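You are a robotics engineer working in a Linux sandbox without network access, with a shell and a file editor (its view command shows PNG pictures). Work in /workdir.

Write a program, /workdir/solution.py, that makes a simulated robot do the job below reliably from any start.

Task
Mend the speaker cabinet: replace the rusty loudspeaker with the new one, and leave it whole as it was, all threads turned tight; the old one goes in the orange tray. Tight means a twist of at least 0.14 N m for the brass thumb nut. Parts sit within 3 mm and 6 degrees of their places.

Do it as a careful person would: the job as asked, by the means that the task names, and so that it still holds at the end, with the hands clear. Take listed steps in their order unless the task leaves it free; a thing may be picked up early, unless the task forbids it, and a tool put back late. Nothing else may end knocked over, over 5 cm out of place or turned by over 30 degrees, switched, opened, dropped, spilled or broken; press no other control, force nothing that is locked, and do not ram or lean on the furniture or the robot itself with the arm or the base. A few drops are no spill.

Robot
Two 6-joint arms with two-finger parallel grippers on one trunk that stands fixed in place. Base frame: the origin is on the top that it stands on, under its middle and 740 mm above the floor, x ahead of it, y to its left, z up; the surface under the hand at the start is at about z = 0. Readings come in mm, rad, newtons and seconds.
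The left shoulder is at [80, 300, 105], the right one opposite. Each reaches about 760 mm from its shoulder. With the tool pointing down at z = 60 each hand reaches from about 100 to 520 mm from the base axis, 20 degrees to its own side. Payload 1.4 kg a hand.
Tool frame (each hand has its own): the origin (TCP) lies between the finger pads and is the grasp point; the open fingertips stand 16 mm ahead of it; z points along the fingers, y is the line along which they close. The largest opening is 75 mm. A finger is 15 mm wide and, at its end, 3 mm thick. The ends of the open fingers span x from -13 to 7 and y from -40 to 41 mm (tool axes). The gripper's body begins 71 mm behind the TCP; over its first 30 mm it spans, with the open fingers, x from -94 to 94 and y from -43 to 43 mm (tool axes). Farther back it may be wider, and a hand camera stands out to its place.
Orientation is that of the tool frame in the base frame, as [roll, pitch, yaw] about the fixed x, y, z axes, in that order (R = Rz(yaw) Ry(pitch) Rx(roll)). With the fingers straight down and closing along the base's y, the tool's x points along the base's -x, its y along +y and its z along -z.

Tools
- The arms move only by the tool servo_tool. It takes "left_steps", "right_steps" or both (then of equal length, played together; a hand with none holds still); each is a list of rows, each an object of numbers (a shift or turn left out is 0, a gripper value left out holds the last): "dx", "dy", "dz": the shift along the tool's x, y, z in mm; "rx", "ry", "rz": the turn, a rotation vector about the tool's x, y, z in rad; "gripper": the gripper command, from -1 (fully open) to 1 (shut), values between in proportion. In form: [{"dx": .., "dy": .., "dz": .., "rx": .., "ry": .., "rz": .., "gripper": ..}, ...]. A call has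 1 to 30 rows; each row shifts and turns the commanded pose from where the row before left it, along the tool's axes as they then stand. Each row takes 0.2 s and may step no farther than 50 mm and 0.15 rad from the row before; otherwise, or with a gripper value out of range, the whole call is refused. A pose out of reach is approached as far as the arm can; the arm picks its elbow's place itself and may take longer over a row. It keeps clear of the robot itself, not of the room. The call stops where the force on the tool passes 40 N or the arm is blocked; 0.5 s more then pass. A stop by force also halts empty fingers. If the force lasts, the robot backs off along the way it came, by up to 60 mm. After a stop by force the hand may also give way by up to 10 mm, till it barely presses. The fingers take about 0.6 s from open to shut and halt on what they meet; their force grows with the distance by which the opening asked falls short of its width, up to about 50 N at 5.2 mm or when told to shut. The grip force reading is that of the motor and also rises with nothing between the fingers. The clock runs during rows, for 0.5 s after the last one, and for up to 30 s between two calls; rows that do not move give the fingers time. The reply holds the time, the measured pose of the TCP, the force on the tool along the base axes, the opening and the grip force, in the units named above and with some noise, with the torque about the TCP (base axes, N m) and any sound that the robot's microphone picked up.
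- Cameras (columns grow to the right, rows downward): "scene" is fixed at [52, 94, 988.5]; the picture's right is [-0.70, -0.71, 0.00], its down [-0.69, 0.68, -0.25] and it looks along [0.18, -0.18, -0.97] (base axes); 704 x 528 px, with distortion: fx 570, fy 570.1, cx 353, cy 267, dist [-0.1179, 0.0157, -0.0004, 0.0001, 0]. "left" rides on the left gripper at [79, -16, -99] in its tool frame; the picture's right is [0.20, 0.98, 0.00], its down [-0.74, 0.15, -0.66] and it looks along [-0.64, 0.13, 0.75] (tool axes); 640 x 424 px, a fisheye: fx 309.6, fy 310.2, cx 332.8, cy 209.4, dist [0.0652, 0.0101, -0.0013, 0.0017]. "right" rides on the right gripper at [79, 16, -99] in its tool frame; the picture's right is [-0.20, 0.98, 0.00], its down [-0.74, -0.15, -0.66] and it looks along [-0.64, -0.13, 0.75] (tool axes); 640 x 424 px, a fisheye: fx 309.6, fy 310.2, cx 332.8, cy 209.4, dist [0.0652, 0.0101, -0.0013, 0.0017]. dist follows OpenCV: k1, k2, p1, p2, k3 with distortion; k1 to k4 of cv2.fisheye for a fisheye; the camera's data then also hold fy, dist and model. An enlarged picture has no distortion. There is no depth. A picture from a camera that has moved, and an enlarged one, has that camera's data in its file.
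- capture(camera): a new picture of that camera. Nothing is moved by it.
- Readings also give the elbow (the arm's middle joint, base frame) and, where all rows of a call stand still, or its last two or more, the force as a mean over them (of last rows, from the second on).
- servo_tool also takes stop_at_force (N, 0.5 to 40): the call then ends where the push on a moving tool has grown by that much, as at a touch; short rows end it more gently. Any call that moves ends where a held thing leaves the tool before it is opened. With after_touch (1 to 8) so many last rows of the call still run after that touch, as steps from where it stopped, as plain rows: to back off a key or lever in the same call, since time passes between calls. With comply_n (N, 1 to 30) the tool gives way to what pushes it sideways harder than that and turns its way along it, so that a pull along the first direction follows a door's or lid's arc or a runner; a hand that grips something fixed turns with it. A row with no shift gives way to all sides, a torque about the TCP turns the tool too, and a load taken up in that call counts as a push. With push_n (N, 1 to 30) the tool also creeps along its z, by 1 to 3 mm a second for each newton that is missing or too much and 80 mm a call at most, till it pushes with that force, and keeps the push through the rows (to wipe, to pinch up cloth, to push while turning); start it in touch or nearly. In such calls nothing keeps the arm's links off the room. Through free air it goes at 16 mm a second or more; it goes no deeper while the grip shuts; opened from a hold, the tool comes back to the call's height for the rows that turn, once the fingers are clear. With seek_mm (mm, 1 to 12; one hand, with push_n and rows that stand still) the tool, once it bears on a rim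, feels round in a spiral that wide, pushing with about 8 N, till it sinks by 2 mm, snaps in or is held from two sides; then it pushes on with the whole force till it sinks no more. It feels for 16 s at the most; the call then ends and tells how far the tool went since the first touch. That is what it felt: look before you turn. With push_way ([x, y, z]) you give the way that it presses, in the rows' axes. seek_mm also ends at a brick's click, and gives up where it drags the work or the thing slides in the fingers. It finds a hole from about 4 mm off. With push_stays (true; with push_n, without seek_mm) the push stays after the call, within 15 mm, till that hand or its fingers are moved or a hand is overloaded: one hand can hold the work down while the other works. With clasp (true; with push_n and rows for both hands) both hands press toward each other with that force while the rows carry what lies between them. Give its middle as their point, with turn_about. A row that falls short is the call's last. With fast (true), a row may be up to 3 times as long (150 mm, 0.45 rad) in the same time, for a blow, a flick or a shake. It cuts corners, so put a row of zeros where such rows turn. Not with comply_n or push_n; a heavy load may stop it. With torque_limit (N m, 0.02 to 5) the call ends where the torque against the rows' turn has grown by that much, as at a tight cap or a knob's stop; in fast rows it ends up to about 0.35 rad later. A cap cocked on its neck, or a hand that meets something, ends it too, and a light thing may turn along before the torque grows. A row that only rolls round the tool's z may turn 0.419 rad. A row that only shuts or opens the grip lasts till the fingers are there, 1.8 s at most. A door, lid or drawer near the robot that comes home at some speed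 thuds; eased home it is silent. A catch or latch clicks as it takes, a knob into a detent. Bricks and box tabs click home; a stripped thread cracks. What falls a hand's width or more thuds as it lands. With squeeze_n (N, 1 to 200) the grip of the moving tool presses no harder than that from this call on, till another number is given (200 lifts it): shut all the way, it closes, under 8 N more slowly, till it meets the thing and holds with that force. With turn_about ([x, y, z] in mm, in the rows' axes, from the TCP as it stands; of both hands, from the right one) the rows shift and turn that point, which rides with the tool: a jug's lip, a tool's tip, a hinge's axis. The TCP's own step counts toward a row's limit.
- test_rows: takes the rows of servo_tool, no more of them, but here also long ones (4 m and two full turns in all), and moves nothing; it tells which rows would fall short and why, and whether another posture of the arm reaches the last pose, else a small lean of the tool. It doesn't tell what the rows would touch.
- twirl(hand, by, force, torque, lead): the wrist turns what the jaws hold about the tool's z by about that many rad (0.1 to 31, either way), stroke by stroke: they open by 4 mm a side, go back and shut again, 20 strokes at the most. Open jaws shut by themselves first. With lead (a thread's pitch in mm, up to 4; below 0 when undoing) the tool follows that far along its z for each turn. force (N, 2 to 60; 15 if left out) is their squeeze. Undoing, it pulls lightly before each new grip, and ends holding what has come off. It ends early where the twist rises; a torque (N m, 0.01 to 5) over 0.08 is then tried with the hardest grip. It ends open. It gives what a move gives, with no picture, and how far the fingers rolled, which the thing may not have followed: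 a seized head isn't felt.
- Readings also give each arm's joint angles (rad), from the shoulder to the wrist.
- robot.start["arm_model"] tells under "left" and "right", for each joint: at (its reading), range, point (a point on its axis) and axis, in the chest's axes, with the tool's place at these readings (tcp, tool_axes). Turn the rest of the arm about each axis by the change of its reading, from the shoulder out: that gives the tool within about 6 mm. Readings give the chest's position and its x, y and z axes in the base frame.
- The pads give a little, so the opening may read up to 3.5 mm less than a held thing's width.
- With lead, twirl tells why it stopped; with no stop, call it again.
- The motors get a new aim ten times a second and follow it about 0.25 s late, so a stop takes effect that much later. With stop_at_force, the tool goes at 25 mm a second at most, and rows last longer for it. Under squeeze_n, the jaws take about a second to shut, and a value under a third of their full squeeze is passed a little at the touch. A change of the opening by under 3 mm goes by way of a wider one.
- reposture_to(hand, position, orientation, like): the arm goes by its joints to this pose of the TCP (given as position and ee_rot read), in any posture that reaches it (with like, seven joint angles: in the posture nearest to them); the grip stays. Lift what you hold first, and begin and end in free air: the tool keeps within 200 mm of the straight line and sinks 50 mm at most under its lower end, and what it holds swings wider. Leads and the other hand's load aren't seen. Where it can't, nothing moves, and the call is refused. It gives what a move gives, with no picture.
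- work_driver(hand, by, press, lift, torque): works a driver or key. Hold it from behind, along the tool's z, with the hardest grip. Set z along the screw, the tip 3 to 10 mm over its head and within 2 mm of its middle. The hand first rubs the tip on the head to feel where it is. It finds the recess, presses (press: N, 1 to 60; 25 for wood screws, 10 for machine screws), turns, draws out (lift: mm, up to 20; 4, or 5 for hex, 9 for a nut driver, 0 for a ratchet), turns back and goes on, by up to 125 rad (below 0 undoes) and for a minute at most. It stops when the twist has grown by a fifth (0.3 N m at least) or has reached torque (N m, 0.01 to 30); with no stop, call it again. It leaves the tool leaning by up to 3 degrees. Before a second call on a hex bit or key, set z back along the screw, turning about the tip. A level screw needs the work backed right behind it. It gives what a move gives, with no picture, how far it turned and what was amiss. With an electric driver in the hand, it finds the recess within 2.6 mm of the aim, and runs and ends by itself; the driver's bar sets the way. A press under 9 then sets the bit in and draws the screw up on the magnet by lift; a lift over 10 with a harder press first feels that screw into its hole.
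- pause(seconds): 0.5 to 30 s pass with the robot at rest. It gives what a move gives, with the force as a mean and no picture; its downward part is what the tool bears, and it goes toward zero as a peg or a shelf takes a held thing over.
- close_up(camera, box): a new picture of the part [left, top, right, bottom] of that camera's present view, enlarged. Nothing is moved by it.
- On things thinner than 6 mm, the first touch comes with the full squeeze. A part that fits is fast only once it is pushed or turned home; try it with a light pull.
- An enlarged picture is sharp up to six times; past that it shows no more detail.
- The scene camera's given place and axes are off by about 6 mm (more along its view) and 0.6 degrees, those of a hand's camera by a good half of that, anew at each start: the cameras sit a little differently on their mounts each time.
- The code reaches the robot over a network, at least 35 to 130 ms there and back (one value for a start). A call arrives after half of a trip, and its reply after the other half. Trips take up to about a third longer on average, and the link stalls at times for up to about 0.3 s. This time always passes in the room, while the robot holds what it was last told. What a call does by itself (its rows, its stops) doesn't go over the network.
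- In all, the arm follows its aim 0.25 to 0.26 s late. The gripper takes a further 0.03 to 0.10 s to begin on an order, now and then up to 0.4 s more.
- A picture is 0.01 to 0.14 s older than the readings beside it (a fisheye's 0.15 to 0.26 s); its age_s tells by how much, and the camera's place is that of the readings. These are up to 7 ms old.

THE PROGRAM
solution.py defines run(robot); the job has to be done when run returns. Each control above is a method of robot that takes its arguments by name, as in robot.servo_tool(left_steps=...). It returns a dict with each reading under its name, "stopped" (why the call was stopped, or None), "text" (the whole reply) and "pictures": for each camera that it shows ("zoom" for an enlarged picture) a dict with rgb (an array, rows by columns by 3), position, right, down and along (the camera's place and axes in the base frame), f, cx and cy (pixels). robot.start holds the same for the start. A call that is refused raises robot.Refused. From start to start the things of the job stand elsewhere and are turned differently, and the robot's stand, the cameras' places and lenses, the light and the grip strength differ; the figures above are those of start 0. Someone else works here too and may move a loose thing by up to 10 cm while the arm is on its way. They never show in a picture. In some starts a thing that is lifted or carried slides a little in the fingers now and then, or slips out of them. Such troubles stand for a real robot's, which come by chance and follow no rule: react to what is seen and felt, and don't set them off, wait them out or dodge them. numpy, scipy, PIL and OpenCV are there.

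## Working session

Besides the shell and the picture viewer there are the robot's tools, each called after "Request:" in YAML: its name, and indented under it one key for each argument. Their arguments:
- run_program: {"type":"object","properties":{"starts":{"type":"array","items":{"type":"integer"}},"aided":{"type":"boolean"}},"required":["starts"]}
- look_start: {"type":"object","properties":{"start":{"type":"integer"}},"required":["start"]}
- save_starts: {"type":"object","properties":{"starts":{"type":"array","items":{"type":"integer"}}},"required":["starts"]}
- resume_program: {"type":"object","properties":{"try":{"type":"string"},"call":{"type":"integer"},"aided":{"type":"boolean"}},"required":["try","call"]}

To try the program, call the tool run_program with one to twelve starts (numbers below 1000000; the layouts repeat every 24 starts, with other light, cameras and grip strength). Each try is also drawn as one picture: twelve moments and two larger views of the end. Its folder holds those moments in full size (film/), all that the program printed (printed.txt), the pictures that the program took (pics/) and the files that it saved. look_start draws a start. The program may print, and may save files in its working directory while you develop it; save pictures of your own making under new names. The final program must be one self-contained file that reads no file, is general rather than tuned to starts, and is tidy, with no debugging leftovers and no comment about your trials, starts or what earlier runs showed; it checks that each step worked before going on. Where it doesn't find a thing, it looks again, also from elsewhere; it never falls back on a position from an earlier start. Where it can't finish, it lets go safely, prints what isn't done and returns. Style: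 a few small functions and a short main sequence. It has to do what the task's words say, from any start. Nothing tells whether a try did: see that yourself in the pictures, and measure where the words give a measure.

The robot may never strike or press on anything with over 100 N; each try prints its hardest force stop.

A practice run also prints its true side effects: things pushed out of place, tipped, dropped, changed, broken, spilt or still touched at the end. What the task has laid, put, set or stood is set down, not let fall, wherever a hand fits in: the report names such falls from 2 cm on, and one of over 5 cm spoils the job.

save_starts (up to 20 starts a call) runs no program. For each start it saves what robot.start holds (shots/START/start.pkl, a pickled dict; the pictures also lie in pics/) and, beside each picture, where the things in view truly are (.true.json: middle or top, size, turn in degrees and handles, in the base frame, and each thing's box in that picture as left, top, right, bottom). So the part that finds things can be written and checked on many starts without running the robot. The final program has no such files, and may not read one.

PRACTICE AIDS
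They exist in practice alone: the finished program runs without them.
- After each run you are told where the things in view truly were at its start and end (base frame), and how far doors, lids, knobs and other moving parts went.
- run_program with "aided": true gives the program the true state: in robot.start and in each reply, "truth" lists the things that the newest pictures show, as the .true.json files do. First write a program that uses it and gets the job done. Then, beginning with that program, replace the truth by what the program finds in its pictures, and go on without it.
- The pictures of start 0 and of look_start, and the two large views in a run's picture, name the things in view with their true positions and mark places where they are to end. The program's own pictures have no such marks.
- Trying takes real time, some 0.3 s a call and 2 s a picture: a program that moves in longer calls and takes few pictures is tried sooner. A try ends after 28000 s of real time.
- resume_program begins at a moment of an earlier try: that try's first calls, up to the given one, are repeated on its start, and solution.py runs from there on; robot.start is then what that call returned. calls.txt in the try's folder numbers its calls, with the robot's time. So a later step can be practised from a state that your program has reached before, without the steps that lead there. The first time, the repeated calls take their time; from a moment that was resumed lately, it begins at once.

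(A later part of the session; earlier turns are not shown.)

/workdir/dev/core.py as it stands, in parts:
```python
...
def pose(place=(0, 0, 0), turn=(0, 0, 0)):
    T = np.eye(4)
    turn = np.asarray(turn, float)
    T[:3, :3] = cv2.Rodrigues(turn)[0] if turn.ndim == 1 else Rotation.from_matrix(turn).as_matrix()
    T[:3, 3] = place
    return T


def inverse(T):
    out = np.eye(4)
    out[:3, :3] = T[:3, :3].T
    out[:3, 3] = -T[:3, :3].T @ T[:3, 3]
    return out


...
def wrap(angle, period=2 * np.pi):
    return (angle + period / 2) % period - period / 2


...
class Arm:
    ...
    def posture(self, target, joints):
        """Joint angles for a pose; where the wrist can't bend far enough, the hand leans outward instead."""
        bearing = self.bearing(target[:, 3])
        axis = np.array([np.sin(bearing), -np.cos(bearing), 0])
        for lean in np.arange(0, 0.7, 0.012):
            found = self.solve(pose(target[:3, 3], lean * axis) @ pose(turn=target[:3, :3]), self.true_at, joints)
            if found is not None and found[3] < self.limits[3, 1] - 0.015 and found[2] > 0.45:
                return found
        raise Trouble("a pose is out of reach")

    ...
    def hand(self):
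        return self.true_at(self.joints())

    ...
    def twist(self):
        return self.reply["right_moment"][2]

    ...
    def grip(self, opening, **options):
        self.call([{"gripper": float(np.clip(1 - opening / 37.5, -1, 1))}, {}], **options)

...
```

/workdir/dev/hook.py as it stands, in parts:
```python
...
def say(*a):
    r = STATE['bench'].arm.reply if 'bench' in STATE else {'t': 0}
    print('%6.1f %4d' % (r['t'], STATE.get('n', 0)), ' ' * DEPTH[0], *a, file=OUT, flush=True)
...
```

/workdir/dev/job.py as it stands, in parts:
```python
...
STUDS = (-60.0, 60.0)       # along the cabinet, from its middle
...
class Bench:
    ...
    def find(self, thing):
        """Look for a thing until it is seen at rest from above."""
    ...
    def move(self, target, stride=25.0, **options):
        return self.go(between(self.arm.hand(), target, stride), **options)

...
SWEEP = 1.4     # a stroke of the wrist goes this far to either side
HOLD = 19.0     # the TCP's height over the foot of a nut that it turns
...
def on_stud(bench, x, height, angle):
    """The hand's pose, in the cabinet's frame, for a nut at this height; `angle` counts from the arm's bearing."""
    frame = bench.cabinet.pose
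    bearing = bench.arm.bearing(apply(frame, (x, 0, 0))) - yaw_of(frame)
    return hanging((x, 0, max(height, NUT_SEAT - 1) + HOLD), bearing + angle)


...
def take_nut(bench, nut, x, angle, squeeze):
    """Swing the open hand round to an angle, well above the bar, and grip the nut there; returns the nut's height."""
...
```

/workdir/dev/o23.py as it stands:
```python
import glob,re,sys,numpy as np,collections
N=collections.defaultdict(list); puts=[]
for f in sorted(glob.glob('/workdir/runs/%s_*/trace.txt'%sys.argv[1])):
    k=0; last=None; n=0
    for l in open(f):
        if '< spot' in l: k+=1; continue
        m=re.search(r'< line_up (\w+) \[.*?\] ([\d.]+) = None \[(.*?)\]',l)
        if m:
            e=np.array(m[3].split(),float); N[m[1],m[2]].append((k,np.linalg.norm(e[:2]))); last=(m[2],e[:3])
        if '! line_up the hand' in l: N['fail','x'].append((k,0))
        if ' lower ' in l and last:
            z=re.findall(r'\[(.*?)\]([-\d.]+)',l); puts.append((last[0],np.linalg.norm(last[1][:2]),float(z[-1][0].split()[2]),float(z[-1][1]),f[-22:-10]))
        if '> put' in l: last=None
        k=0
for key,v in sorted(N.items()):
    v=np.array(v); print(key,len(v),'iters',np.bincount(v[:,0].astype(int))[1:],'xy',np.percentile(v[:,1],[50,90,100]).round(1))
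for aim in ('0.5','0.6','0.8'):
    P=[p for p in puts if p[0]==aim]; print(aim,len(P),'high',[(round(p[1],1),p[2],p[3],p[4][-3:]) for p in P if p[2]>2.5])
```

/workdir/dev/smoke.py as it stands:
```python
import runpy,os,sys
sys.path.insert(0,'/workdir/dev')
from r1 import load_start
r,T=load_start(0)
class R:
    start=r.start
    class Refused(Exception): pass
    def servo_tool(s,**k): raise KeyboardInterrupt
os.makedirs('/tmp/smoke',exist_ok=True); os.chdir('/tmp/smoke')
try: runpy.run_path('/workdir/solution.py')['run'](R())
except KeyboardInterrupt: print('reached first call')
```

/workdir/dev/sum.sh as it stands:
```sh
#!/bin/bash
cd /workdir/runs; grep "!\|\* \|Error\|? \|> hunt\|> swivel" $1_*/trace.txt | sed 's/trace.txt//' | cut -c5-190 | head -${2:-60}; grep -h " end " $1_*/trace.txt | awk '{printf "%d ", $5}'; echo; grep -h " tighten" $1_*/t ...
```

Request:
run_program:
  starts: [148,149,150,151,152,153,154,155,156,157,158,159]

```text
start 148: the program ran to its end; ended at 1097 s after 996 calls; force stops 0; side effects: none; picture: runs/039_start148/film.png
truly, at the start (base frame, mm): speaker cabinet middle [410.0, -122.0, 36.0], turned -91.0 degrees; new loudspeaker middle [166.0, -204.0, 19.0], turned 3.0 degrees; clamp bar middle [410.0, -122.0, 53.0], turned -91.0 degrees; brass thumb nut middle [411.0, -62.0, 64.0], turned -91.0 degrees; brass thumb nut middle [409.0, -182.0, 64.0], turned -91.0 degrees; rusty loudspeaker middle [410.0, -122.0, 30.0], turned -91.0 degrees; orange tray top [285.0, 97.0, 4.0], turned -90.0 degrees; purple coil middle [412.0, 300.0, 36.0], turned -80.0 degrees; fuse plug middle [348.0, 300.0, 23.0], turned -90.0 degrees; green coil middle [476.0, 300.0, 36.0], turned -65.0 degrees; black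 fluted knob middle [412.0, 230.0, 30.0], turned -90.0 degrees; voltage plug middle [348.0, 230.0, 23.0], turned -90.0 degrees; yellow coil middle [476.0, 230.0, 36.0], turned -110.0 degrees; coil block middle [350.0, 265.0, 10.0], turned -90.0 degrees; dial bulb middle [284.0, 300.0, 27.0], turned -90.0 degrees; dial bulb middle [284.0, 230.0, 27.0], turned -90.0 degrees
truly, at the end (base frame, mm): speaker cabinet middle [411.0, -121.0, 36.0], turned -91.0 degrees; new loudspeaker middle [411.0, -123.0, 30.0], turned 90.0 degrees; clamp bar middle [411.0, -121.0, 53.0], turned -91.0 degrees; brass thumb nut middle [412.0, -61.0, 64.0], turned 163.0 degrees; brass thumb nut middle [410.0, -181.0, 64.0], turned 81.0 degrees; rusty loudspeaker middle [283.0, 96.0, 23.0], turned -135.0 degrees; orange tray top [285.0, 97.0, 4.0], turned -90.0 degrees; purple coil middle [412.0, 300.0, 36.0], turned -80.0 degrees; fuse plug middle [348.0, 300.0, 23.0], turned -90.0 degrees; green coil middle [476.0, 300.0, 36.0], turned -65.0 degrees; black fluted knob middle [412.0, 230.0, 30.0], turned -90.0 degrees; voltage plug middle [348.0, 230.0, 23.0], turned -90.0 degrees; yellow coil middle [476.0, 230.0, 36.0], turned -110.0 degrees; coil block middle [350.0, 265.0, 10.0], turned -90.0 degrees; dial bulb middle [284.0, 300.0, 27.0], turned -90.0 degrees; dial bulb middle [284.0, 230.0, 27.0], turned -90.0 degrees
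Starting over: the clamp bar has moved
Starting over: the clamp bar has to be taken anew

start 149: the program ran to its end; ended at 1015 s after 867 calls; force stops 0; side effects: none; picture: runs/039_start149/film.png
truly, at the start (base frame, mm): speaker cabinet middle [364.0, -401.0, 36.0], turned -77.0 degrees; new loudspeaker middle [145.0, -564.0, 19.0], turned 173.0 degrees; clamp bar middle [364.0, -401.0, 53.0], turned -77.0 degrees; brass thumb nut middle [350.0, -342.0, 64.0], turned -77.0 degrees; brass thumb nut middle [378.0, -459.0, 64.0], turned -77.0 degrees; rusty loudspeaker middle [364.0, -401.0, 30.0], turned -77.0 degrees; orange tray top [235.0, -153.0, 4.0], turned -90.0 degrees; valve radio chassis middle [250.0, 270.0, 44.0], turned -90.0 degrees; valve chassis leaflet middle [584.0, 270.0, 133.0], turned -90.0 degrees; loudspeaker leaflet middle [584.0, -340.0, 133.0], turned -90.0 degrees; orange tray middle [235.0, -153.0, 13.0], turned -90.0 degrees; green coil middle [426.0, 50.0, 36.0], turned -65.0 degrees; purple coil middle [362.0, 50.0, 36.0], turned -80.0 degrees; fuse plug middle [298.0, 50.0, 23.0], turned -90.0 degrees; yellow coil middle [426.0, -20.0, 36.0], turned -110.0 degrees; black fluted knob middle [362.0, -20.0, 30.0], turned -90.0 degrees
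truly, at the end (base frame, mm): speaker cabinet middle [365.0, -400.0, 36.0], turned -77.0 degrees; new loudspeaker middle [365.0, -400.0, 30.0], turned 103.0 degrees; clamp bar middle [365.0, -400.0, 53.0], turned -77.0 degrees; brass thumb nut middle [352.0, -342.0, 64.0], turned 92.0 degrees; brass thumb nut middle [379.0, -459.0, 64.0], turned 4.0 degrees; rusty loudspeaker middle [235.0, -153.0, 23.0], turned 45.0 degrees; orange tray top [235.0, -153.0, 4.0], turned -90.0 degrees; orange tray middle [235.0, -153.0, 13.0], turned -90.0 degrees; valve radio chassis middle [250.0, 270.0, 44.0], turned -90.0 degrees; valve chassis leaflet middle [584.0, 270.0, 133.0], turned -90.0 degrees; dial bulb middle [234.0, -20.0, 27.0], turned -90.0 degrees; voltage plug middle [298.0, -20.0, 23.0], turned -90.0 degrees; green coil middle [426.0, 50.0, 36.0], turned -65.0 degrees; purple coil middle [362.0, 50.0, 36.0], turned -80.0 degrees; brown fluted knob middle [170.0, -20.0, 30.0], turned -90.0 degrees; black fluted knob middle [362.0, -20.0, 30.0], turned -90.0 degrees

start 150: the program ran to its end; ended at 1014 s after 897 calls; force stops 0; side effects: none; picture: runs/039_start150/film.png
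truly, at the start (base frame, mm): speaker cabinet middle [234.0, -111.0, 36.0], turned -81.0 degrees; new loudspeaker middle [340.0, -340.0, 19.0], turned -174.0 degrees; clamp bar middle [234.0, -111.0, 53.0], turned -81.0 degrees; brass thumb nut middle [225.0, -52.0, 64.0], turned -81.0 degrees; brass thumb nut middle [243.0, -171.0, 64.0], turned -81.0 degrees; rusty loudspeaker middle [234.0, -111.0, 30.0], turned -81.0 degrees; orange tray top [285.0, 97.0, 4.0], turned -90.0 degrees; purple coil middle [412.0, 300.0, 36.0], turned -80.0 degrees; fuse plug middle [348.0, 300.0, 23.0], turned -90.0 degrees; green coil middle [476.0, 300.0, 36.0], turned -65.0 degrees; black fluted knob middle [412.0, 230.0, 30.0], turned -90.0 degrees; voltage plug middle [348.0, 230.0, 23.0], turned -90.0 degrees; yellow coil middle [476.0, 230.0, 36.0], turned -110.0 degrees; coil block middle [350.0, 265.0, 10.0], turned -90.0 degrees; dial bulb middle [284.0, 300.0, 27.0], turned -90.0 degrees; dial bulb middle [284.0, 230.0, 27.0], turned -90.0 degrees
truly, at the end (base frame, mm): speaker cabinet middle [233.0, -112.0, 36.0], turned -82.0 degrees; new loudspeaker middle [232.0, -112.0, 30.0], turned -142.0 degrees; clamp bar middle [233.0, -113.0, 53.0], turned -82.0 degrees; brass thumb nut middle [225.0, -53.0, 64.0], turned 84.0 degrees; brass thumb nut middle [242.0, -171.0, 64.0], turned 98.0 degrees; rusty loudspeaker middle [284.0, 97.0, 23.0], turned -135.0 degrees; orange tray top [285.0, 97.0, 4.0], turned -90.0 degrees; purple coil middle [412.0, 300.0, 36.0], turned -80.0 degrees; fuse plug middle [348.0, 300.0, 23.0], turned -90.0 degrees; green coil middle [476.0, 300.0, 36.0], turned -65.0 degrees; black fluted knob middle [412.0, 230.0, 30.0], turned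 -90.0 degrees; voltage plug middle [348.0, 230.0, 23.0], turned -90.0 degrees; yellow coil middle [476.0, 230.0, 36.0], turned -110.0 degrees; coil block middle [350.0, 265.0, 10.0], turned -90.0 degrees; dial bulb middle [284.0, 300.0, 27.0], turned -90.0 degrees; dial bulb middle [284.0, 230.0, 27.0], turned -90.0 degrees

start 151: the program ran to its end; ended at 1073 s after 954 calls; force stops 0; side effects: none; picture: runs/039_start151/film.png
truly, at the start (base frame, mm): speaker cabinet middle [253.0, -363.0, 36.0], turned -77.0 degrees; new loudspeaker middle [193.0, -569.0, 19.0], turned -61.0 degrees; clamp bar middle [253.0, -363.0, 53.0], turned -77.0 degrees; brass thumb nut middle [239.0, -304.0, 64.0], turned -77.0 degrees; brass thumb nut middle [266.0, -421.0, 64.0], turned -77.0 degrees; rusty loudspeaker middle [253.0, -363.0, 30.0], turned -77.0 degrees; orange tray top [235.0, -153.0, 4.0], turned -90.0 degrees; loudspeaker leaflet middle [539.0, -408.0, 133.0], turned -97.0 degrees; valve radio chassis middle [250.0, 270.0, 44.0], turned -90.0 degrees; valve chassis leaflet middle [584.0, 270.0, 133.0], turned -90.0 degrees; orange tray middle [235.0, -153.0, 13.0], turned -90.0 degrees; green coil middle [426.0, 50.0, 36.0], turned -65.0 degrees; purple coil middle [362.0, 50.0, 36.0], turned -80.0 degrees; fuse plug middle [298.0, 50.0, 23.0], turned -90.0 degrees; yellow coil middle [426.0, -20.0, 36.0], turned -110.0 degrees; black fluted knob middle [362.0, -20.0, 30.0], turned -90.0 degrees
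truly, at the end (base frame, mm): speaker cabinet middle [253.0, -360.0, 36.0], turned -78.0 degrees; new loudspeaker middle [254.0, -360.0, 30.0], turned -137.0 degrees; clamp bar middle [253.0, -361.0, 53.0], turned -78.0 degrees; brass thumb nut middle [241.0, -302.0, 64.0], turned 42.0 degrees; brass thumb nut middle [266.0, -419.0, 64.0], turned 47.0 degrees; rusty loudspeaker middle [235.0, -153.0, 23.0], turned 45.0 degrees; orange tray top [235.0, -153.0, 4.0], turned -90.0 degrees; orange tray middle [235.0, -153.0, 13.0], turned -90.0 degrees; valve radio chassis middle [250.0, 270.0, 44.0], turned -90.0 degrees; valve chassis leaflet middle [584.0, 270.0, 133.0], turned -90.0 degrees; dial bulb middle [234.0, -20.0, 27.0], turned -90.0 degrees; voltage plug middle [298.0, -20.0, 23.0], turned -90.0 degrees; green coil middle [426.0, 50.0, 36.0], turned -65.0 degrees; purple coil middle [362.0, 50.0, 36.0], turned -80.0 degrees; brown fluted knob middle [170.0, -20.0, 30.0], turned -90.0 degrees; black fluted knob middle [362.0, -20.0, 30.0], turned -90.0 degrees

start 152: the program ran to its end; ended at 1115 s after 938 calls; force stops 0; side effects: none; picture: runs/039_start152/film.png
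truly, at the start (base frame, mm): speaker cabinet middle [386.0, -307.0, 36.0], turned -97.0 degrees; new loudspeaker middle [150.0, -505.0, 19.0], turned -53.0 degrees; clamp bar middle [386.0, -307.0, 53.0], turned -97.0 degrees; brass thumb nut middle [393.0, -247.0, 64.0], turned -97.0 degrees; brass thumb nut middle [379.0, -366.0, 64.0], turned -97.0 degrees; rusty loudspeaker middle [386.0, -307.0, 30.0], turned -97.0 degrees; orange tray top [285.0, -103.0, 4.0], turned -90.0 degrees; valve radio chassis middle [300.0, 320.0, 44.0], turned -90.0 degrees; purple coil middle [412.0, 100.0, 36.0], turned -80.0 degrees; loudspeaker leaflet middle [614.0, -334.0, 133.0], turned -90.0 degrees; fuse plug middle [348.0, 100.0, 23.0], turned -90.0 degrees; green coil middle [476.0, 100.0, 36.0], turned -65.0 degrees; valve chassis leaflet middle [634.0, 320.0, 133.0], turned -90.0 degrees; dial bulb middle [284.0, 100.0, 27.0], turned -90.0 degrees; orange tray middle [285.0, -103.0, 13.0], turned -90.0 degrees; coil block middle [350.0, 65.0, 10.0], turned -90.0 degrees
truly, at the end (base frame, mm): speaker cabinet middle [387.0, -306.0, 36.0], turned -98.0 degrees; new loudspeaker middle [387.0, -306.0, 30.0], turned -38.0 degrees; clamp bar middle [387.0, -307.0, 53.0], turned -98.0 degrees; brass thumb nut middle [395.0, -246.0, 64.0], turned 43.0 degrees; brass thumb nut middle [379.0, -365.0, 64.0], turned 67.0 degrees; rusty loudspeaker middle [285.0, -104.0, 23.0], turned -145.0 degrees; orange tray top [285.0, -103.0, 4.0], turned -90.0 degrees; valve radio chassis middle [300.0, 320.0, 44.0], turned -90.0 degrees; orange tray middle [285.0, -103.0, 13.0], turned -90.0 degrees; purple coil middle [412.0, 100.0, 36.0], turned -80.0 degrees; fuse plug middle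 [348.0, 100.0, 23.0], turned -90.0 degrees; green coil middle [476.0, 100.0, 36.0], turned -65.0 degrees; valve chassis leaflet middle [634.0, 320.0, 133.0], turned -90.0 degrees; dial bulb middle [284.0, 100.0, 27.0], turned -90.0 degrees; coil block middle [350.0, 65.0, 10.0], turned -90.0 degrees; brown fluted knob middle [220.0, 100.0, 30.0], turned -90.0 degrees
Starting over: the rusty loudspeaker slipped out of the fingers
Starting over: the clamp bar has moved

start 153: the program ran to its end; ended at 1065 s after 856 calls; force stops 0; side effects: none; picture: runs/039_start153/film.png
truly, at the start (base frame, mm): speaker cabinet middle [306.0, -363.0, 36.0], turned -81.0 degrees; new loudspeaker middle [330.0, -579.0, 19.0], turned -165.0 degrees; clamp bar middle [306.0, -363.0, 53.0], turned -81.0 degrees; brass thumb nut middle [297.0, -304.0, 64.0], turned -81.0 degrees; brass thumb nut middle [315.0, -422.0, 64.0], turned -81.0 degrees; rusty loudspeaker middle [306.0, -363.0, 30.0], turned -81.0 degrees; orange tray top [285.0, -153.0, 4.0], turned -90.0 degrees; valve radio chassis middle [300.0, 270.0, 44.0], turned -90.0 degrees; valve chassis leaflet middle [634.0, 270.0, 133.0], turned -90.0 degrees; purple coil middle [412.0, 50.0, 36.0], turned -80.0 degrees; fuse plug middle [348.0, 50.0, 23.0], turned -90.0 degrees; green coil middle [476.0, 50.0, 36.0], turned -65.0 degrees; dial bulb middle [284.0, 50.0, 27.0], turned -90.0 degrees; coil block middle [350.0, 15.0, 10.0], turned -90.0 degrees; brown fluted knob middle [220.0, 50.0, 30.0], turned -90.0 degrees; black fluted knob middle [412.0, -20.0, 30.0], turned -90.0 degrees
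truly, at the end (base frame, mm): speaker cabinet middle [308.0, -361.0, 36.0], turned -82.0 degrees; new loudspeaker middle [308.0, -362.0, 30.0], turned 158.0 degrees; clamp bar middle [308.0, -361.0, 53.0], turned -83.0 degrees; brass thumb nut middle [300.0, -302.0, 64.0], turned 84.0 degrees; brass thumb nut middle [316.0, -421.0, 64.0], turned 76.0 degrees; rusty loudspeaker middle [285.0, -154.0, 23.0], turned 45.0 degrees; orange tray top [285.0, -153.0, 4.0], turned -90.0 degrees; valve radio chassis middle [300.0, 270.0, 44.0], turned -90.0 degrees; orange tray middle [285.0, -153.0, 13.0], turned -90.0 degrees; valve chassis leaflet middle [634.0, 270.0, 133.0], turned -90.0 degrees; purple coil middle [412.0, 50.0, 36.0], turned -80.0 degrees; brown fluted knob middle [220.0, -20.0, 30.0], turned -90.0 degrees; dial bulb middle [284.0, -20.0, 27.0], turned -90.0 degrees; fuse plug middle [348.0, 50.0, 23.0], turned -90.0 degrees; green coil middle [476.0, 50.0, 36.0], turned -65.0 degrees; voltage plug middle [348.0, -20.0, 23.0], turned -90.0 degrees

start 154: the program ran to its end; ended at 1051 s after 902 calls; force stops 0; side effects: none; picture: runs/039_start154/film.png
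truly, at the start (base frame, mm): speaker cabinet middle [320.0, -362.0, 36.0], turned -91.0 degrees; new loudspeaker middle [220.0, -574.0, 19.0], turned 45.0 degrees; clamp bar middle [320.0, -362.0, 53.0], turned -91.0 degrees; brass thumb nut middle [322.0, -302.0, 64.0], turned -91.0 degrees; brass thumb nut middle [319.0, -422.0, 64.0], turned -91.0 degrees; rusty loudspeaker middle [320.0, -362.0, 30.0], turned -91.0 degrees; orange tray top [285.0, -153.0, 4.0], turned -90.0 degrees; valve radio chassis middle [300.0, 270.0, 44.0], turned -90.0 degrees; loudspeaker leaflet middle [575.0, -406.0, 133.0], turned -99.0 degrees; orange tray middle [285.0, -153.0, 13.0], turned -90.0 degrees; valve chassis leaflet middle [634.0, 270.0, 133.0], turned -90.0 degrees; purple coil middle [412.0, 50.0, 36.0], turned -80.0 degrees; fuse plug middle [348.0, 50.0, 23.0], turned -90.0 degrees; green coil middle [476.0, 50.0, 36.0], turned -65.0 degrees; dial bulb middle [284.0, 50.0, 27.0], turned -90.0 degrees; black fluted knob middle [412.0, -20.0, 30.0], turned -90.0 degrees
truly, at the end (base frame, mm): speaker cabinet middle [321.0, -361.0, 36.0], turned -91.0 degrees; new loudspeaker middle [321.0, -361.0, 30.0], turned 29.0 degrees; clamp bar middle [321.0, -360.0, 53.0], turned -92.0 degrees; brass thumb nut middle [323.0, -301.0, 64.0], turned 74.0 degrees; brass thumb nut middle [320.0, -421.0, 64.0], turned 70.0 degrees; rusty loudspeaker middle [285.0, -153.0, 23.0], turned 45.0 degrees; orange tray top [285.0, -153.0, 4.0], turned -90.0 degrees; valve radio chassis middle [300.0, 270.0, 44.0], turned -90.0 degrees; orange tray middle [285.0, -153.0, 13.0], turned -90.0 degrees; valve chassis leaflet middle [634.0, 270.0, 133.0], turned -90.0 degrees; purple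 coil middle [412.0, 50.0, 36.0], turned -80.0 degrees; brown fluted knob middle [220.0, -20.0, 30.0], turned -90.0 degrees; dial bulb middle [284.0, -20.0, 27.0], turned -90.0 degrees; fuse plug middle [348.0, 50.0, 23.0], turned -90.0 degrees; green coil middle [476.0, 50.0, 36.0], turned -65.0 degrees; voltage plug middle [348.0, -20.0, 23.0], turned -90.0 degrees

start 155: the program ran to its end; ended at 1008 s after 879 calls; force stops 0; side effects: none; picture: runs/039_start155/film.png
truly, at the start (base frame, mm): speaker cabinet middle [367.0, -338.0, 36.0], turned -101.0 degrees; new loudspeaker middle [183.0, -535.0, 19.0], turned -128.0 degrees; clamp bar middle [367.0, -338.0, 53.0], turned -101.0 degrees; brass thumb nut middle [378.0, -279.0, 64.0], turned -101.0 degrees; brass thumb nut middle [356.0, -397.0, 64.0], turned -101.0 degrees; rusty loudspeaker middle [367.0, -338.0, 30.0], turned -101.0 degrees; orange tray top [285.0, -103.0, 4.0], turned -90.0 degrees; valve radio chassis middle [300.0, 320.0, 44.0], turned -90.0 degrees; loudspeaker leaflet middle [596.0, -314.0, 133.0], turned -88.0 degrees; purple coil middle [412.0, 100.0, 36.0], turned -80.0 degrees; fuse plug middle [348.0, 100.0, 23.0], turned -90.0 degrees; green coil middle [476.0, 100.0, 36.0], turned -65.0 degrees; valve chassis leaflet middle [634.0, 320.0, 133.0], turned -90.0 degrees; dial bulb middle [284.0, 100.0, 27.0], turned -90.0 degrees; orange tray middle [285.0, -103.0, 13.0], turned -90.0 degrees; coil block middle [350.0, 65.0, 10.0], turned -90.0 degrees
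truly, at the end (base frame, mm): speaker cabinet middle [367.0, -338.0, 36.0], turned -101.0 degrees; new loudspeaker middle [366.0, -338.0, 30.0], turned -162.0 degrees; clamp bar middle [366.0, -338.0, 53.0], turned -101.0 degrees; brass thumb nut middle [378.0, -279.0, 64.0], turned 62.0 degrees; brass thumb nut middle [355.0, -397.0, 64.0], turned 62.0 degrees; rusty loudspeaker middle [285.0, -103.0, 23.0], turned -135.0 degrees; orange tray top [285.0, -103.0, 4.0], turned -90.0 degrees; valve radio chassis middle [300.0, 320.0, 44.0], turned -90.0 degrees; orange tray middle [285.0, -103.0, 13.0], turned -90.0 degrees; purple coil middle [412.0, 100.0, 36.0], turned -80.0 degrees; fuse plug middle [348.0, 100.0, 23.0], turned -90.0 degrees; green coil middle [476.0, 100.0, 36.0], turned -65.0 degrees; valve chassis leaflet middle [634.0, 320.0, 133.0], turned -90.0 degrees; dial bulb middle [284.0, 100.0, 27.0], turned -90.0 degrees; coil block middle [350.0, 65.0, 10.0], turned -90.0 degrees; brown fluted knob middle [220.0, 100.0, 30.0], turned -90.0 degrees

start 156: the program ran to its end; ended at 1063 s after 866 calls; force stops 0; side effects: none; picture: runs/039_start156/film.png
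truly, at the start (base frame, mm): speaker cabinet middle [280.0, -359.0, 36.0], turned -91.0 degrees; new loudspeaker middle [281.0, -553.0, 19.0], turned 26.0 degrees; clamp bar middle [280.0, -359.0, 53.0], turned -91.0 degrees; brass thumb nut middle [281.0, -299.0, 64.0], turned -91.0 degrees; brass thumb nut middle [279.0, -419.0, 64.0], turned -91.0 degrees; rusty loudspeaker middle [280.0, -359.0, 30.0], turned -91.0 degrees; orange tray top [285.0, -153.0, 4.0], turned -90.0 degrees; valve radio chassis middle [300.0, 270.0, 44.0], turned -90.0 degrees; loudspeaker leaflet middle [494.0, -452.0, 133.0], turned -96.0 degrees; orange tray middle [285.0, -153.0, 13.0], turned -90.0 degrees; valve chassis leaflet middle [634.0, 270.0, 133.0], turned -90.0 degrees; purple coil middle [412.0, 50.0, 36.0], turned -80.0 degrees; fuse plug middle [348.0, 50.0, 23.0], turned -90.0 degrees; green coil middle [476.0, 50.0, 36.0], turned -65.0 degrees; dial bulb middle [284.0, 50.0, 27.0], turned -90.0 degrees; black fluted knob middle [412.0, -20.0, 30.0], turned -90.0 degrees
truly, at the end (base frame, mm): speaker cabinet middle [282.0, -357.0, 36.0], turned -92.0 degrees; new loudspeaker middle [281.0, -357.0, 30.0], turned -32.0 degrees; clamp bar middle [282.0, -357.0, 53.0], turned -93.0 degrees; brass thumb nut middle [284.0, -297.0, 64.0], turned 57.0 degrees; brass thumb nut middle [279.0, -417.0, 64.0], turned 80.0 degrees; rusty loudspeaker middle [284.0, -152.0, 23.0], turned 45.0 degrees; orange tray top [285.0, -153.0, 4.0], turned -90.0 degrees; valve radio chassis middle [300.0, 270.0, 44.0], turned -90.0 degrees; orange tray middle [285.0, -153.0, 13.0], turned -90.0 degrees; valve chassis leaflet middle [634.0, 270.0, 133.0], turned -90.0 degrees; purple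 coil middle [412.0, 50.0, 36.0], turned -80.0 degrees; brown fluted knob middle [220.0, -20.0, 30.0], turned -90.0 degrees; dial bulb middle [284.0, -20.0, 27.0], turned -90.0 degrees; fuse plug middle [348.0, 50.0, 23.0], turned -90.0 degrees; green coil middle [476.0, 50.0, 36.0], turned -65.0 degrees; voltage plug middle [348.0, -20.0, 23.0], turned -90.0 degrees

start 157: the program ran to its end; ended at 1041 s after 882 calls; force stops 0; side effects: none; picture: runs/039_start157/film.png
truly, at the start (base frame, mm): speaker cabinet middle [310.0, -299.0, 36.0], turned -93.0 degrees; new loudspeaker middle [284.0, -514.0, 19.0], turned 166.0 degrees; clamp bar middle [310.0, -299.0, 53.0], turned -93.0 degrees; brass thumb nut middle [313.0, -239.0, 64.0], turned -93.0 degrees; brass thumb nut middle [307.0, -359.0, 64.0], turned -93.0 degrees; rusty loudspeaker middle [310.0, -299.0, 30.0], turned -93.0 degrees; orange tray top [285.0, -103.0, 4.0], turned -90.0 degrees; valve radio chassis middle [300.0, 320.0, 44.0], turned -90.0 degrees; loudspeaker leaflet middle [582.0, -300.0, 133.0], turned -98.0 degrees; purple coil middle [412.0, 100.0, 36.0], turned -80.0 degrees; fuse plug middle [348.0, 100.0, 23.0], turned -90.0 degrees; green coil middle [476.0, 100.0, 36.0], turned -65.0 degrees; valve chassis leaflet middle [634.0, 320.0, 133.0], turned -90.0 degrees; dial bulb middle [284.0, 100.0, 27.0], turned -90.0 degrees; orange tray middle [285.0, -103.0, 13.0], turned -90.0 degrees; coil block middle [350.0, 65.0, 10.0], turned -90.0 degrees
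truly, at the end (base frame, mm): speaker cabinet middle [313.0, -298.0, 36.0], turned -95.0 degrees; new loudspeaker middle [313.0, -296.0, 30.0], turned -95.0 degrees; clamp bar middle [313.0, -297.0, 53.0], turned -95.0 degrees; brass thumb nut middle [318.0, -238.0, 64.0], turned 65.0 degrees; brass thumb nut middle [307.0, -357.0, 64.0], turned 27.0 degrees; rusty loudspeaker middle [284.0, -104.0, 23.0], turned -135.0 degrees; orange tray top [285.0, -103.0, 4.0], turned -90.0 degrees; valve radio chassis middle [300.0, 320.0, 44.0], turned -90.0 degrees; orange tray middle [285.0, -103.0, 13.0], turned -90.0 degrees; purple coil middle [412.0, 100.0, 36.0], turned -80.0 degrees; fuse plug middle [348.0, 100.0, 23.0], turned -90.0 degrees; green coil middle [476.0, 100.0, 36.0], turned -65.0 degrees; valve chassis leaflet middle [634.0, 320.0, 133.0], turned -90.0 degrees; dial bulb middle [284.0, 100.0, 27.0], turned -90.0 degrees; coil block middle [350.0, 65.0, 10.0], turned -90.0 degrees; brown fluted knob middle [220.0, 100.0, 30.0], turned -90.0 degrees

start 158: the program ran to its end; ended at 1028 s after 881 calls; force stops 0; side effects: none; picture: runs/039_start158/film.png
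truly, at the start (base frame, mm): speaker cabinet middle [242.0, -102.0, 36.0], turned -86.0 degrees; new loudspeaker middle [276.0, -350.0, 19.0], turned 91.0 degrees; clamp bar middle [242.0, -102.0, 53.0], turned -86.0 degrees; brass thumb nut middle [237.0, -42.0, 64.0], turned -86.0 degrees; brass thumb nut middle [246.0, -162.0, 64.0], turned -86.0 degrees; rusty loudspeaker middle [242.0, -102.0, 30.0], turned -86.0 degrees; orange tray top [285.0, 97.0, 4.0], turned -90.0 degrees; purple coil middle [412.0, 300.0, 36.0], turned -80.0 degrees; fuse plug middle [348.0, 300.0, 23.0], turned -90.0 degrees; green coil middle [476.0, 300.0, 36.0], turned -65.0 degrees; black fluted knob middle [412.0, 230.0, 30.0], turned -90.0 degrees; voltage plug middle [348.0, 230.0, 23.0], turned -90.0 degrees; yellow coil middle [476.0, 230.0, 36.0], turned -110.0 degrees; coil block middle [350.0, 265.0, 10.0], turned -90.0 degrees; dial bulb middle [284.0, 300.0, 27.0], turned -90.0 degrees; dial bulb middle [284.0, 230.0, 27.0], turned -90.0 degrees
truly, at the end (base frame, mm): speaker cabinet middle [241.0, -102.0, 36.0], turned -86.0 degrees; new loudspeaker middle [240.0, -102.0, 30.0], turned 96.0 degrees; clamp bar middle [242.0, -102.0, 53.0], turned -87.0 degrees; brass thumb nut middle [238.0, -42.0, 64.0], turned 44.0 degrees; brass thumb nut middle [245.0, -162.0, 64.0], turned 31.0 degrees; rusty loudspeaker middle [286.0, 97.0, 23.0], turned -135.0 degrees; orange tray top [285.0, 97.0, 4.0], turned -90.0 degrees; purple coil middle [412.0, 300.0, 36.0], turned -80.0 degrees; fuse plug middle [348.0, 300.0, 23.0], turned -90.0 degrees; green coil middle [476.0, 300.0, 36.0], turned -65.0 degrees; black fluted knob middle [412.0, 230.0, 30.0], turned -90.0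 degrees; voltage plug middle [348.0, 230.0, 23.0], turned -90.0 degrees; yellow coil middle [476.0, 230.0, 36.0], turned -110.0 degrees; coil block middle [350.0, 265.0, 10.0], turned -90.0 degrees; dial bulb middle [284.0, 300.0, 27.0], turned -90.0 degrees; dial bulb middle [284.0, 230.0, 27.0], turned -90.0 degrees

start 159: the program ran to its end; ended at 1025 s after 908 calls; force stops 0; side effects: none; picture: runs/039_start159/film.png
truly, at the start (base frame, mm): speaker cabinet middle [254.0, -156.0, 36.0], turned -116.0 degrees; new loudspeaker middle [238.0, -372.0, 19.0], turned 159.0 degrees; clamp bar middle [254.0, -156.0, 53.0], turned -116.0 degrees; brass thumb nut middle [280.0, -102.0, 64.0], turned -116.0 degrees; brass thumb nut middle [227.0, -209.0, 64.0], turned -116.0 degrees; rusty loudspeaker middle [254.0, -156.0, 30.0], turned -116.0 degrees; orange tray top [285.0, 97.0, 4.0], turned -90.0 degrees; purple coil middle [412.0, 300.0, 36.0], turned -80.0 degrees; fuse plug middle [348.0, 300.0, 23.0], turned -90.0 degrees; green coil middle [476.0, 300.0, 36.0], turned -65.0 degrees; black fluted knob middle [412.0, 230.0, 30.0], turned -90.0 degrees; voltage plug middle [348.0, 230.0, 23.0], turned -90.0 degrees; yellow coil middle [476.0, 230.0, 36.0], turned -110.0 degrees; coil block middle [350.0, 265.0, 10.0], turned -90.0 degrees; dial bulb middle [284.0, 300.0, 27.0], turned -90.0 degrees; dial bulb middle [284.0, 230.0, 27.0], turned -90.0 degrees
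truly, at the end (base frame, mm): speaker cabinet middle [252.0, -155.0, 36.0], turned -117.0 degrees; new loudspeaker middle [252.0, -155.0, 30.0], turned -172.0 degrees; clamp bar middle [251.0, -156.0, 53.0], turned -117.0 degrees; brass thumb nut middle [279.0, -102.0, 64.0], turned 52.0 degrees; brass thumb nut middle [224.0, -209.0, 64.0], turned 51.0 degrees; rusty loudspeaker middle [285.0, 97.0, 23.0], turned -135.0 degrees; orange tray top [285.0, 97.0, 4.0], turned -90.0 degrees; purple coil middle [412.0, 300.0, 36.0], turned -80.0 degrees; fuse plug middle [348.0, 300.0, 23.0], turned -90.0 degrees; green coil middle [476.0, 300.0, 36.0], turned -65.0 degrees; black fluted knob middle [412.0, 230.0, 30.0], turned -90.0 degrees; voltage plug middle [348.0, 230.0, 23.0], turned -90.0 degrees; yellow coil middle [476.0, 230.0, 36.0], turned -110.0 degrees; coil block middle [350.0, 265.0, 10.0], turned -90.0 degrees; dial bulb middle [284.0, 300.0, 27.0], turned -90.0 degrees; dial bulb middle [284.0, 230.0, 27.0], turned -90.0 degrees
```

```bash
cd /workdir; dev/sum.sh 039; cd dev; python3 o23.py 039
```

```text
start148/: 611.0  523   ! line_up the clamp bar has moved
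start148/: 611.0  523  ! pick the clamp bar has moved
start148/: 654.0  590  ! put the clamp bar has to be taken anew
start152/: 539.3  426   * ['stopped in row 5 (right hand): the held thing left the tool; the commanded pose is now the measured one'] [1.3, -0.9, 0.7]
start152/: 541.4  426  ! put the rusty loudspeaker slipped out of the fingers
start152/: 543.6  428   > hunt rusty
start152/: 652.8  538   ! line_up the clamp bar has moved
start152/: 652.8  538  ! pick the clamp bar has moved
20 21 20 21 16 15 19 19 23 17 19 20 
0.27 0.25 0.24 0.26 0.24 0.28 0.27 0.25 0.29 0.30 0.26 0.24 0.26 0.25 0.25 0.27 0.27 0.24 0.27 0.25 0.26 0.24 0.27 0.24 
('bar', '1') 25 iters [15  6  3  1] xy [0.5 0.9 0.9]
('bar', '2') 25 iters [ 0 14 11] xy [1.2 1.6 1.9]
('cabinet', '0.5') 30 iters [1 8 1 2 5 9 1 2 1] xy [0.4 0.6 0.7]
('cabinet', '0.6') 13 iters [3 0 2 4 1 2 0 1] xy [0.5 0.6 1. ]
('cabinet', '0.8') 12 iters [1 4 1 3 2 0 1] xy [0.5 0.8 0.8]
('cabinet', '1.5') 48 iters [31 14  2  1] xy [0.9 1.3 1.4]
('cabinet', '2') 55 iters [44 11] xy [1.1 1.6 1.9]
('new', '1') 12 iters [4 5 0 1 1 0 1] xy [0.7 0.9 0.9]
('new', '2') 12 iters [0 7 5] xy [1.  1.6 1.6]
('nut', '1') 48 iters [17 19  7  4  1] xy [0.6 0.9 1. ]
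('nut', '2') 48 iters [ 0 39  9] xy [1.1 1.7 2. ]
('rusty', '1') 13 iters [6 5 2] xy [0.6 0.8 0.8]
('rusty', '2') 13 iters [ 0 11  2] xy [0.9 1.1 1.7]
('tray', '2') 12 iters [10  2] xy [1.  1.4 1.4]
('tray', '2.5') 12 iters [8 3 1] xy [1.5 2.  2.1]
0.5 30 high [(np.float64(0.6), 7.1, 9.9, '148'), (np.float64(0.6), 7.1, 10.3, '151'), (np.float64(0.6), 7.0, 11.9, '151'), (np.float64(0.6), 5.9, 17.7, '155'), (np.float64(0.4), 7.4, 9.9, '158'), (np.float64(0.5), 5.4, 20.1, '159')]
0.6 13 high [(np.float64(0.5), 21.2, 9.9, '154')]
0.8 12 high []
```

```bash
cd /workdir/runs; awk '$2>=519 && $2<=625' 039_start148/trace.txt | grep -v "< spot" | cut -c1-200; cd ../dev; cmp <(cat core.py job.py hook.py) ../solution.py && echo same
```

```text
 607.6  520   < travel [ 397.2 -273.3   18.1  180. ] = None [-0.76 -0.48 -0.81] 
 611.0  523   ! line_up the clamp bar has moved
 611.0  523  ! pick the clamp bar has moved
 611.0  523  > find bar
 616.7  526   < travel [ 316.7 -249.8  115.  -168.9] = None [1.8  0.09 0.22] 
 616.7  554  < choose_grasp bar Place[ 0.   0.  49.3  0. ] = [26.  -0.  17.4 -0. ] skew 0.90 hand z [ 0.1 -0.  -1. ] y [0.01 1.   0.  ] room 14
 616.7  554  > pick bar [26.  -0.  17.4 -0. ]
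 622.8  556   < travel [ 290.  -248.6   17.9  179.6] = None [ 1.37 -1.13  0.82] 
 626.9  561   < line_up bar [26.  -0.  33.4 -0. ] 2 = None [-0.04  0.32  0.52  0.03 -0.12  0.06]
 628.2  563   < line_up bar [26.  -0.  17.4 -0. ] 1 = None [ 0.13  0.66  0.18  0.04 -0.13  0.17]
 632.8  566  < pick bar [26.  -0.  17.4 -0. ] = None F [0.4, 0.8, -2.5] Mz -0.01 w 18.9 
 632.8  566  > put Place[ 0.   0.  49.3  0. ]
 634.6  568   < check_hold =  [0.91] [-25.25   0.25  18.88] tilt [-5.85  0.01]
 634.6  569   < choose_goal Place[ 0.   0.  49.3  0. ] = [ 0.   0.  49.3  0. ] tilt 0.00 room 10
 634.6  569   < parking bar = Place[ 404.  -276.     0.    -0.3] 
 634.6  569   > put Place[ 404.  -276.     0.    -0.3]
 635.5  571    < check_hold =  [0.89] [-25.21   0.25  18.83] tilt [-5.86  0.04]
 635.5  572    < choose_goal Place[ 404.  -276.     0.    -0.3] = [ 404.  -276.     0.   179.7] tilt 0.00 room 22
 637.5  573    < travel [ 377.  -275.9   16.2  179.2] = None [-0.12  1.39 -1.48] 
 637.5  575    < check_hold =  [0.82] [-25.26   0.28  18.58] tilt [-5.62  0.07]
 648.0  583    lower [-0.2  0.1 11.3]0.3 [0.1 0.6 9.6]0.1 [-0.2 -0.1  6.4]-0.3 [0.3 0.3 3.1]-0.3 [-0.9  0.1  0.4]0.8 [ 1.1  0.  -0.7]3.6 [ 0.5  0.4 -1.4]16.8
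 648.0  583    > let_go
 654.0  590  ! put the clamp bar has to be taken anew
 654.0  590  > find bar
 659.3  593   < travel [ 404.5 -275.6  115.   138.2] = None [ 0.48 -0.12 -0.44] 
 659.3  606  < choose_grasp bar Place[ 0.   0.  49.3  0. ] = [ 0.  -0.  17.5 -0. ] skew 0.00 hand z [ 0. -0. -1.] y [0.01 1.   0.  ] room 22
 659.3  606  > pick bar [ 0.  -0.  17.5 -0. ]
 664.6  608   < travel [ 402.8 -278.    16.9  179.4] = None [-1.28  1.54 -0.24] 
 669.0  613   < line_up bar [ 0.  -0.  33.5 -0. ] 2 = None [ 1.6  -0.54  0.59  0.04 -0.03 -0.14]
 671.9  619   < line_up bar [ 0.  -0.  17.5 -0. ] 1 = None [ 0.29 -0.35  0.45 -0.2   0.06 -0.16]
 676.7  622  < pick bar [ 0.  -0.  17.5 -0. ] = None F [-0.7, 0.4, -2.3] Mz 0.02 w 19.1 
 676.7  622  > put Place[ 0.   0.  49.3  0. ]
 678.5  624   < check_hold =  [0.64, 0.45, 0.38, 0.66, 0.4, 0.44, 0.58, 0.28, 0.44, 0.19, 0.46] [-1.84 -0.08 16.5 ] tilt [0.27 0.17]
 678.5  625   < choose_goal Place[ 0.   0.  49.3  0. ] = [ 0.   0.  49.3  0. ] tilt 0.00 room 11
same
```

View /workdir/runs/039_start148/film.png

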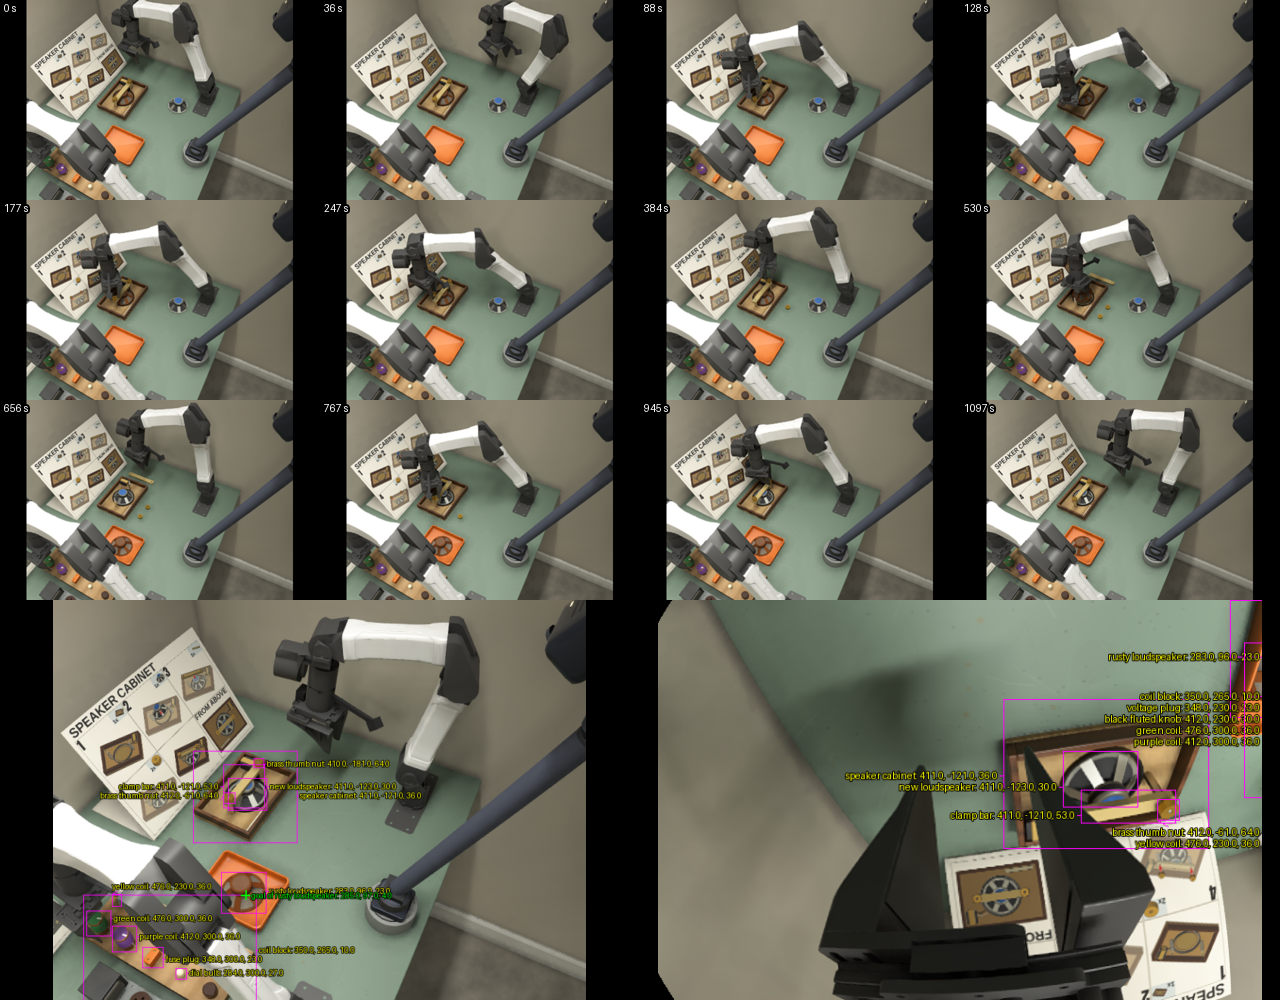

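```bash
cd /workdir/dev; sed -i 's/raise Trouble("a pose is out of reach")/raise Upset("a pose is out of reach")/' core.py
cat > recheck.py <<'E'

# ================================================================ DEV ONLY: twist the nuts again after the job
_withdraw = withdraw
def withdraw(bench):
    arm = bench.arm
    try:
        for nut, x in zip(bench.nuts, STUDS):
            bench.find(nut); take_nut(bench, nut, x, SWEEP, 50)
            frame = bench.cabinet.frame(); height = (inverse(frame) @ arm.hand())[2, 3] - HOLD
            def yaw():
                arm.robot.capture(camera='right'); T = STATE['truth']
                c = [t for t in T if 'cabinet' in t['name'] and 'yaw' in t and 'leaflet' not in t['name']][0]
                n = min([t for t in T if 'thumb nut' in t['name'] and 'centre' in t], key=lambda t: np.hypot(*(nut.pose[:2, 3] - t['centre'][:2])))
                return n['yaw'] - c['yaw']
            y0, L, tw = yaw(), [], [0, 0]
            for angle in SWEEP - 0.04 * np.arange(1, 20):
                arm.move(frame @ on_stud(bench, x, height, angle)); tw.append(arm.twist()); L.append('%.2f/%+.0f' % (tw[-1], wrap(yaw() - y0, 360)))
                if np.mean(tw[-3:]) > 0.31: break
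            say('RECHECK', x, *L); arm.grip(34)
    except Exception: say(traceback.format_exc())
    _withdraw(bench)
E
./mk core.py job.py hook.py recheck.py; python3 smoke.py
```

```text
reached first call
```

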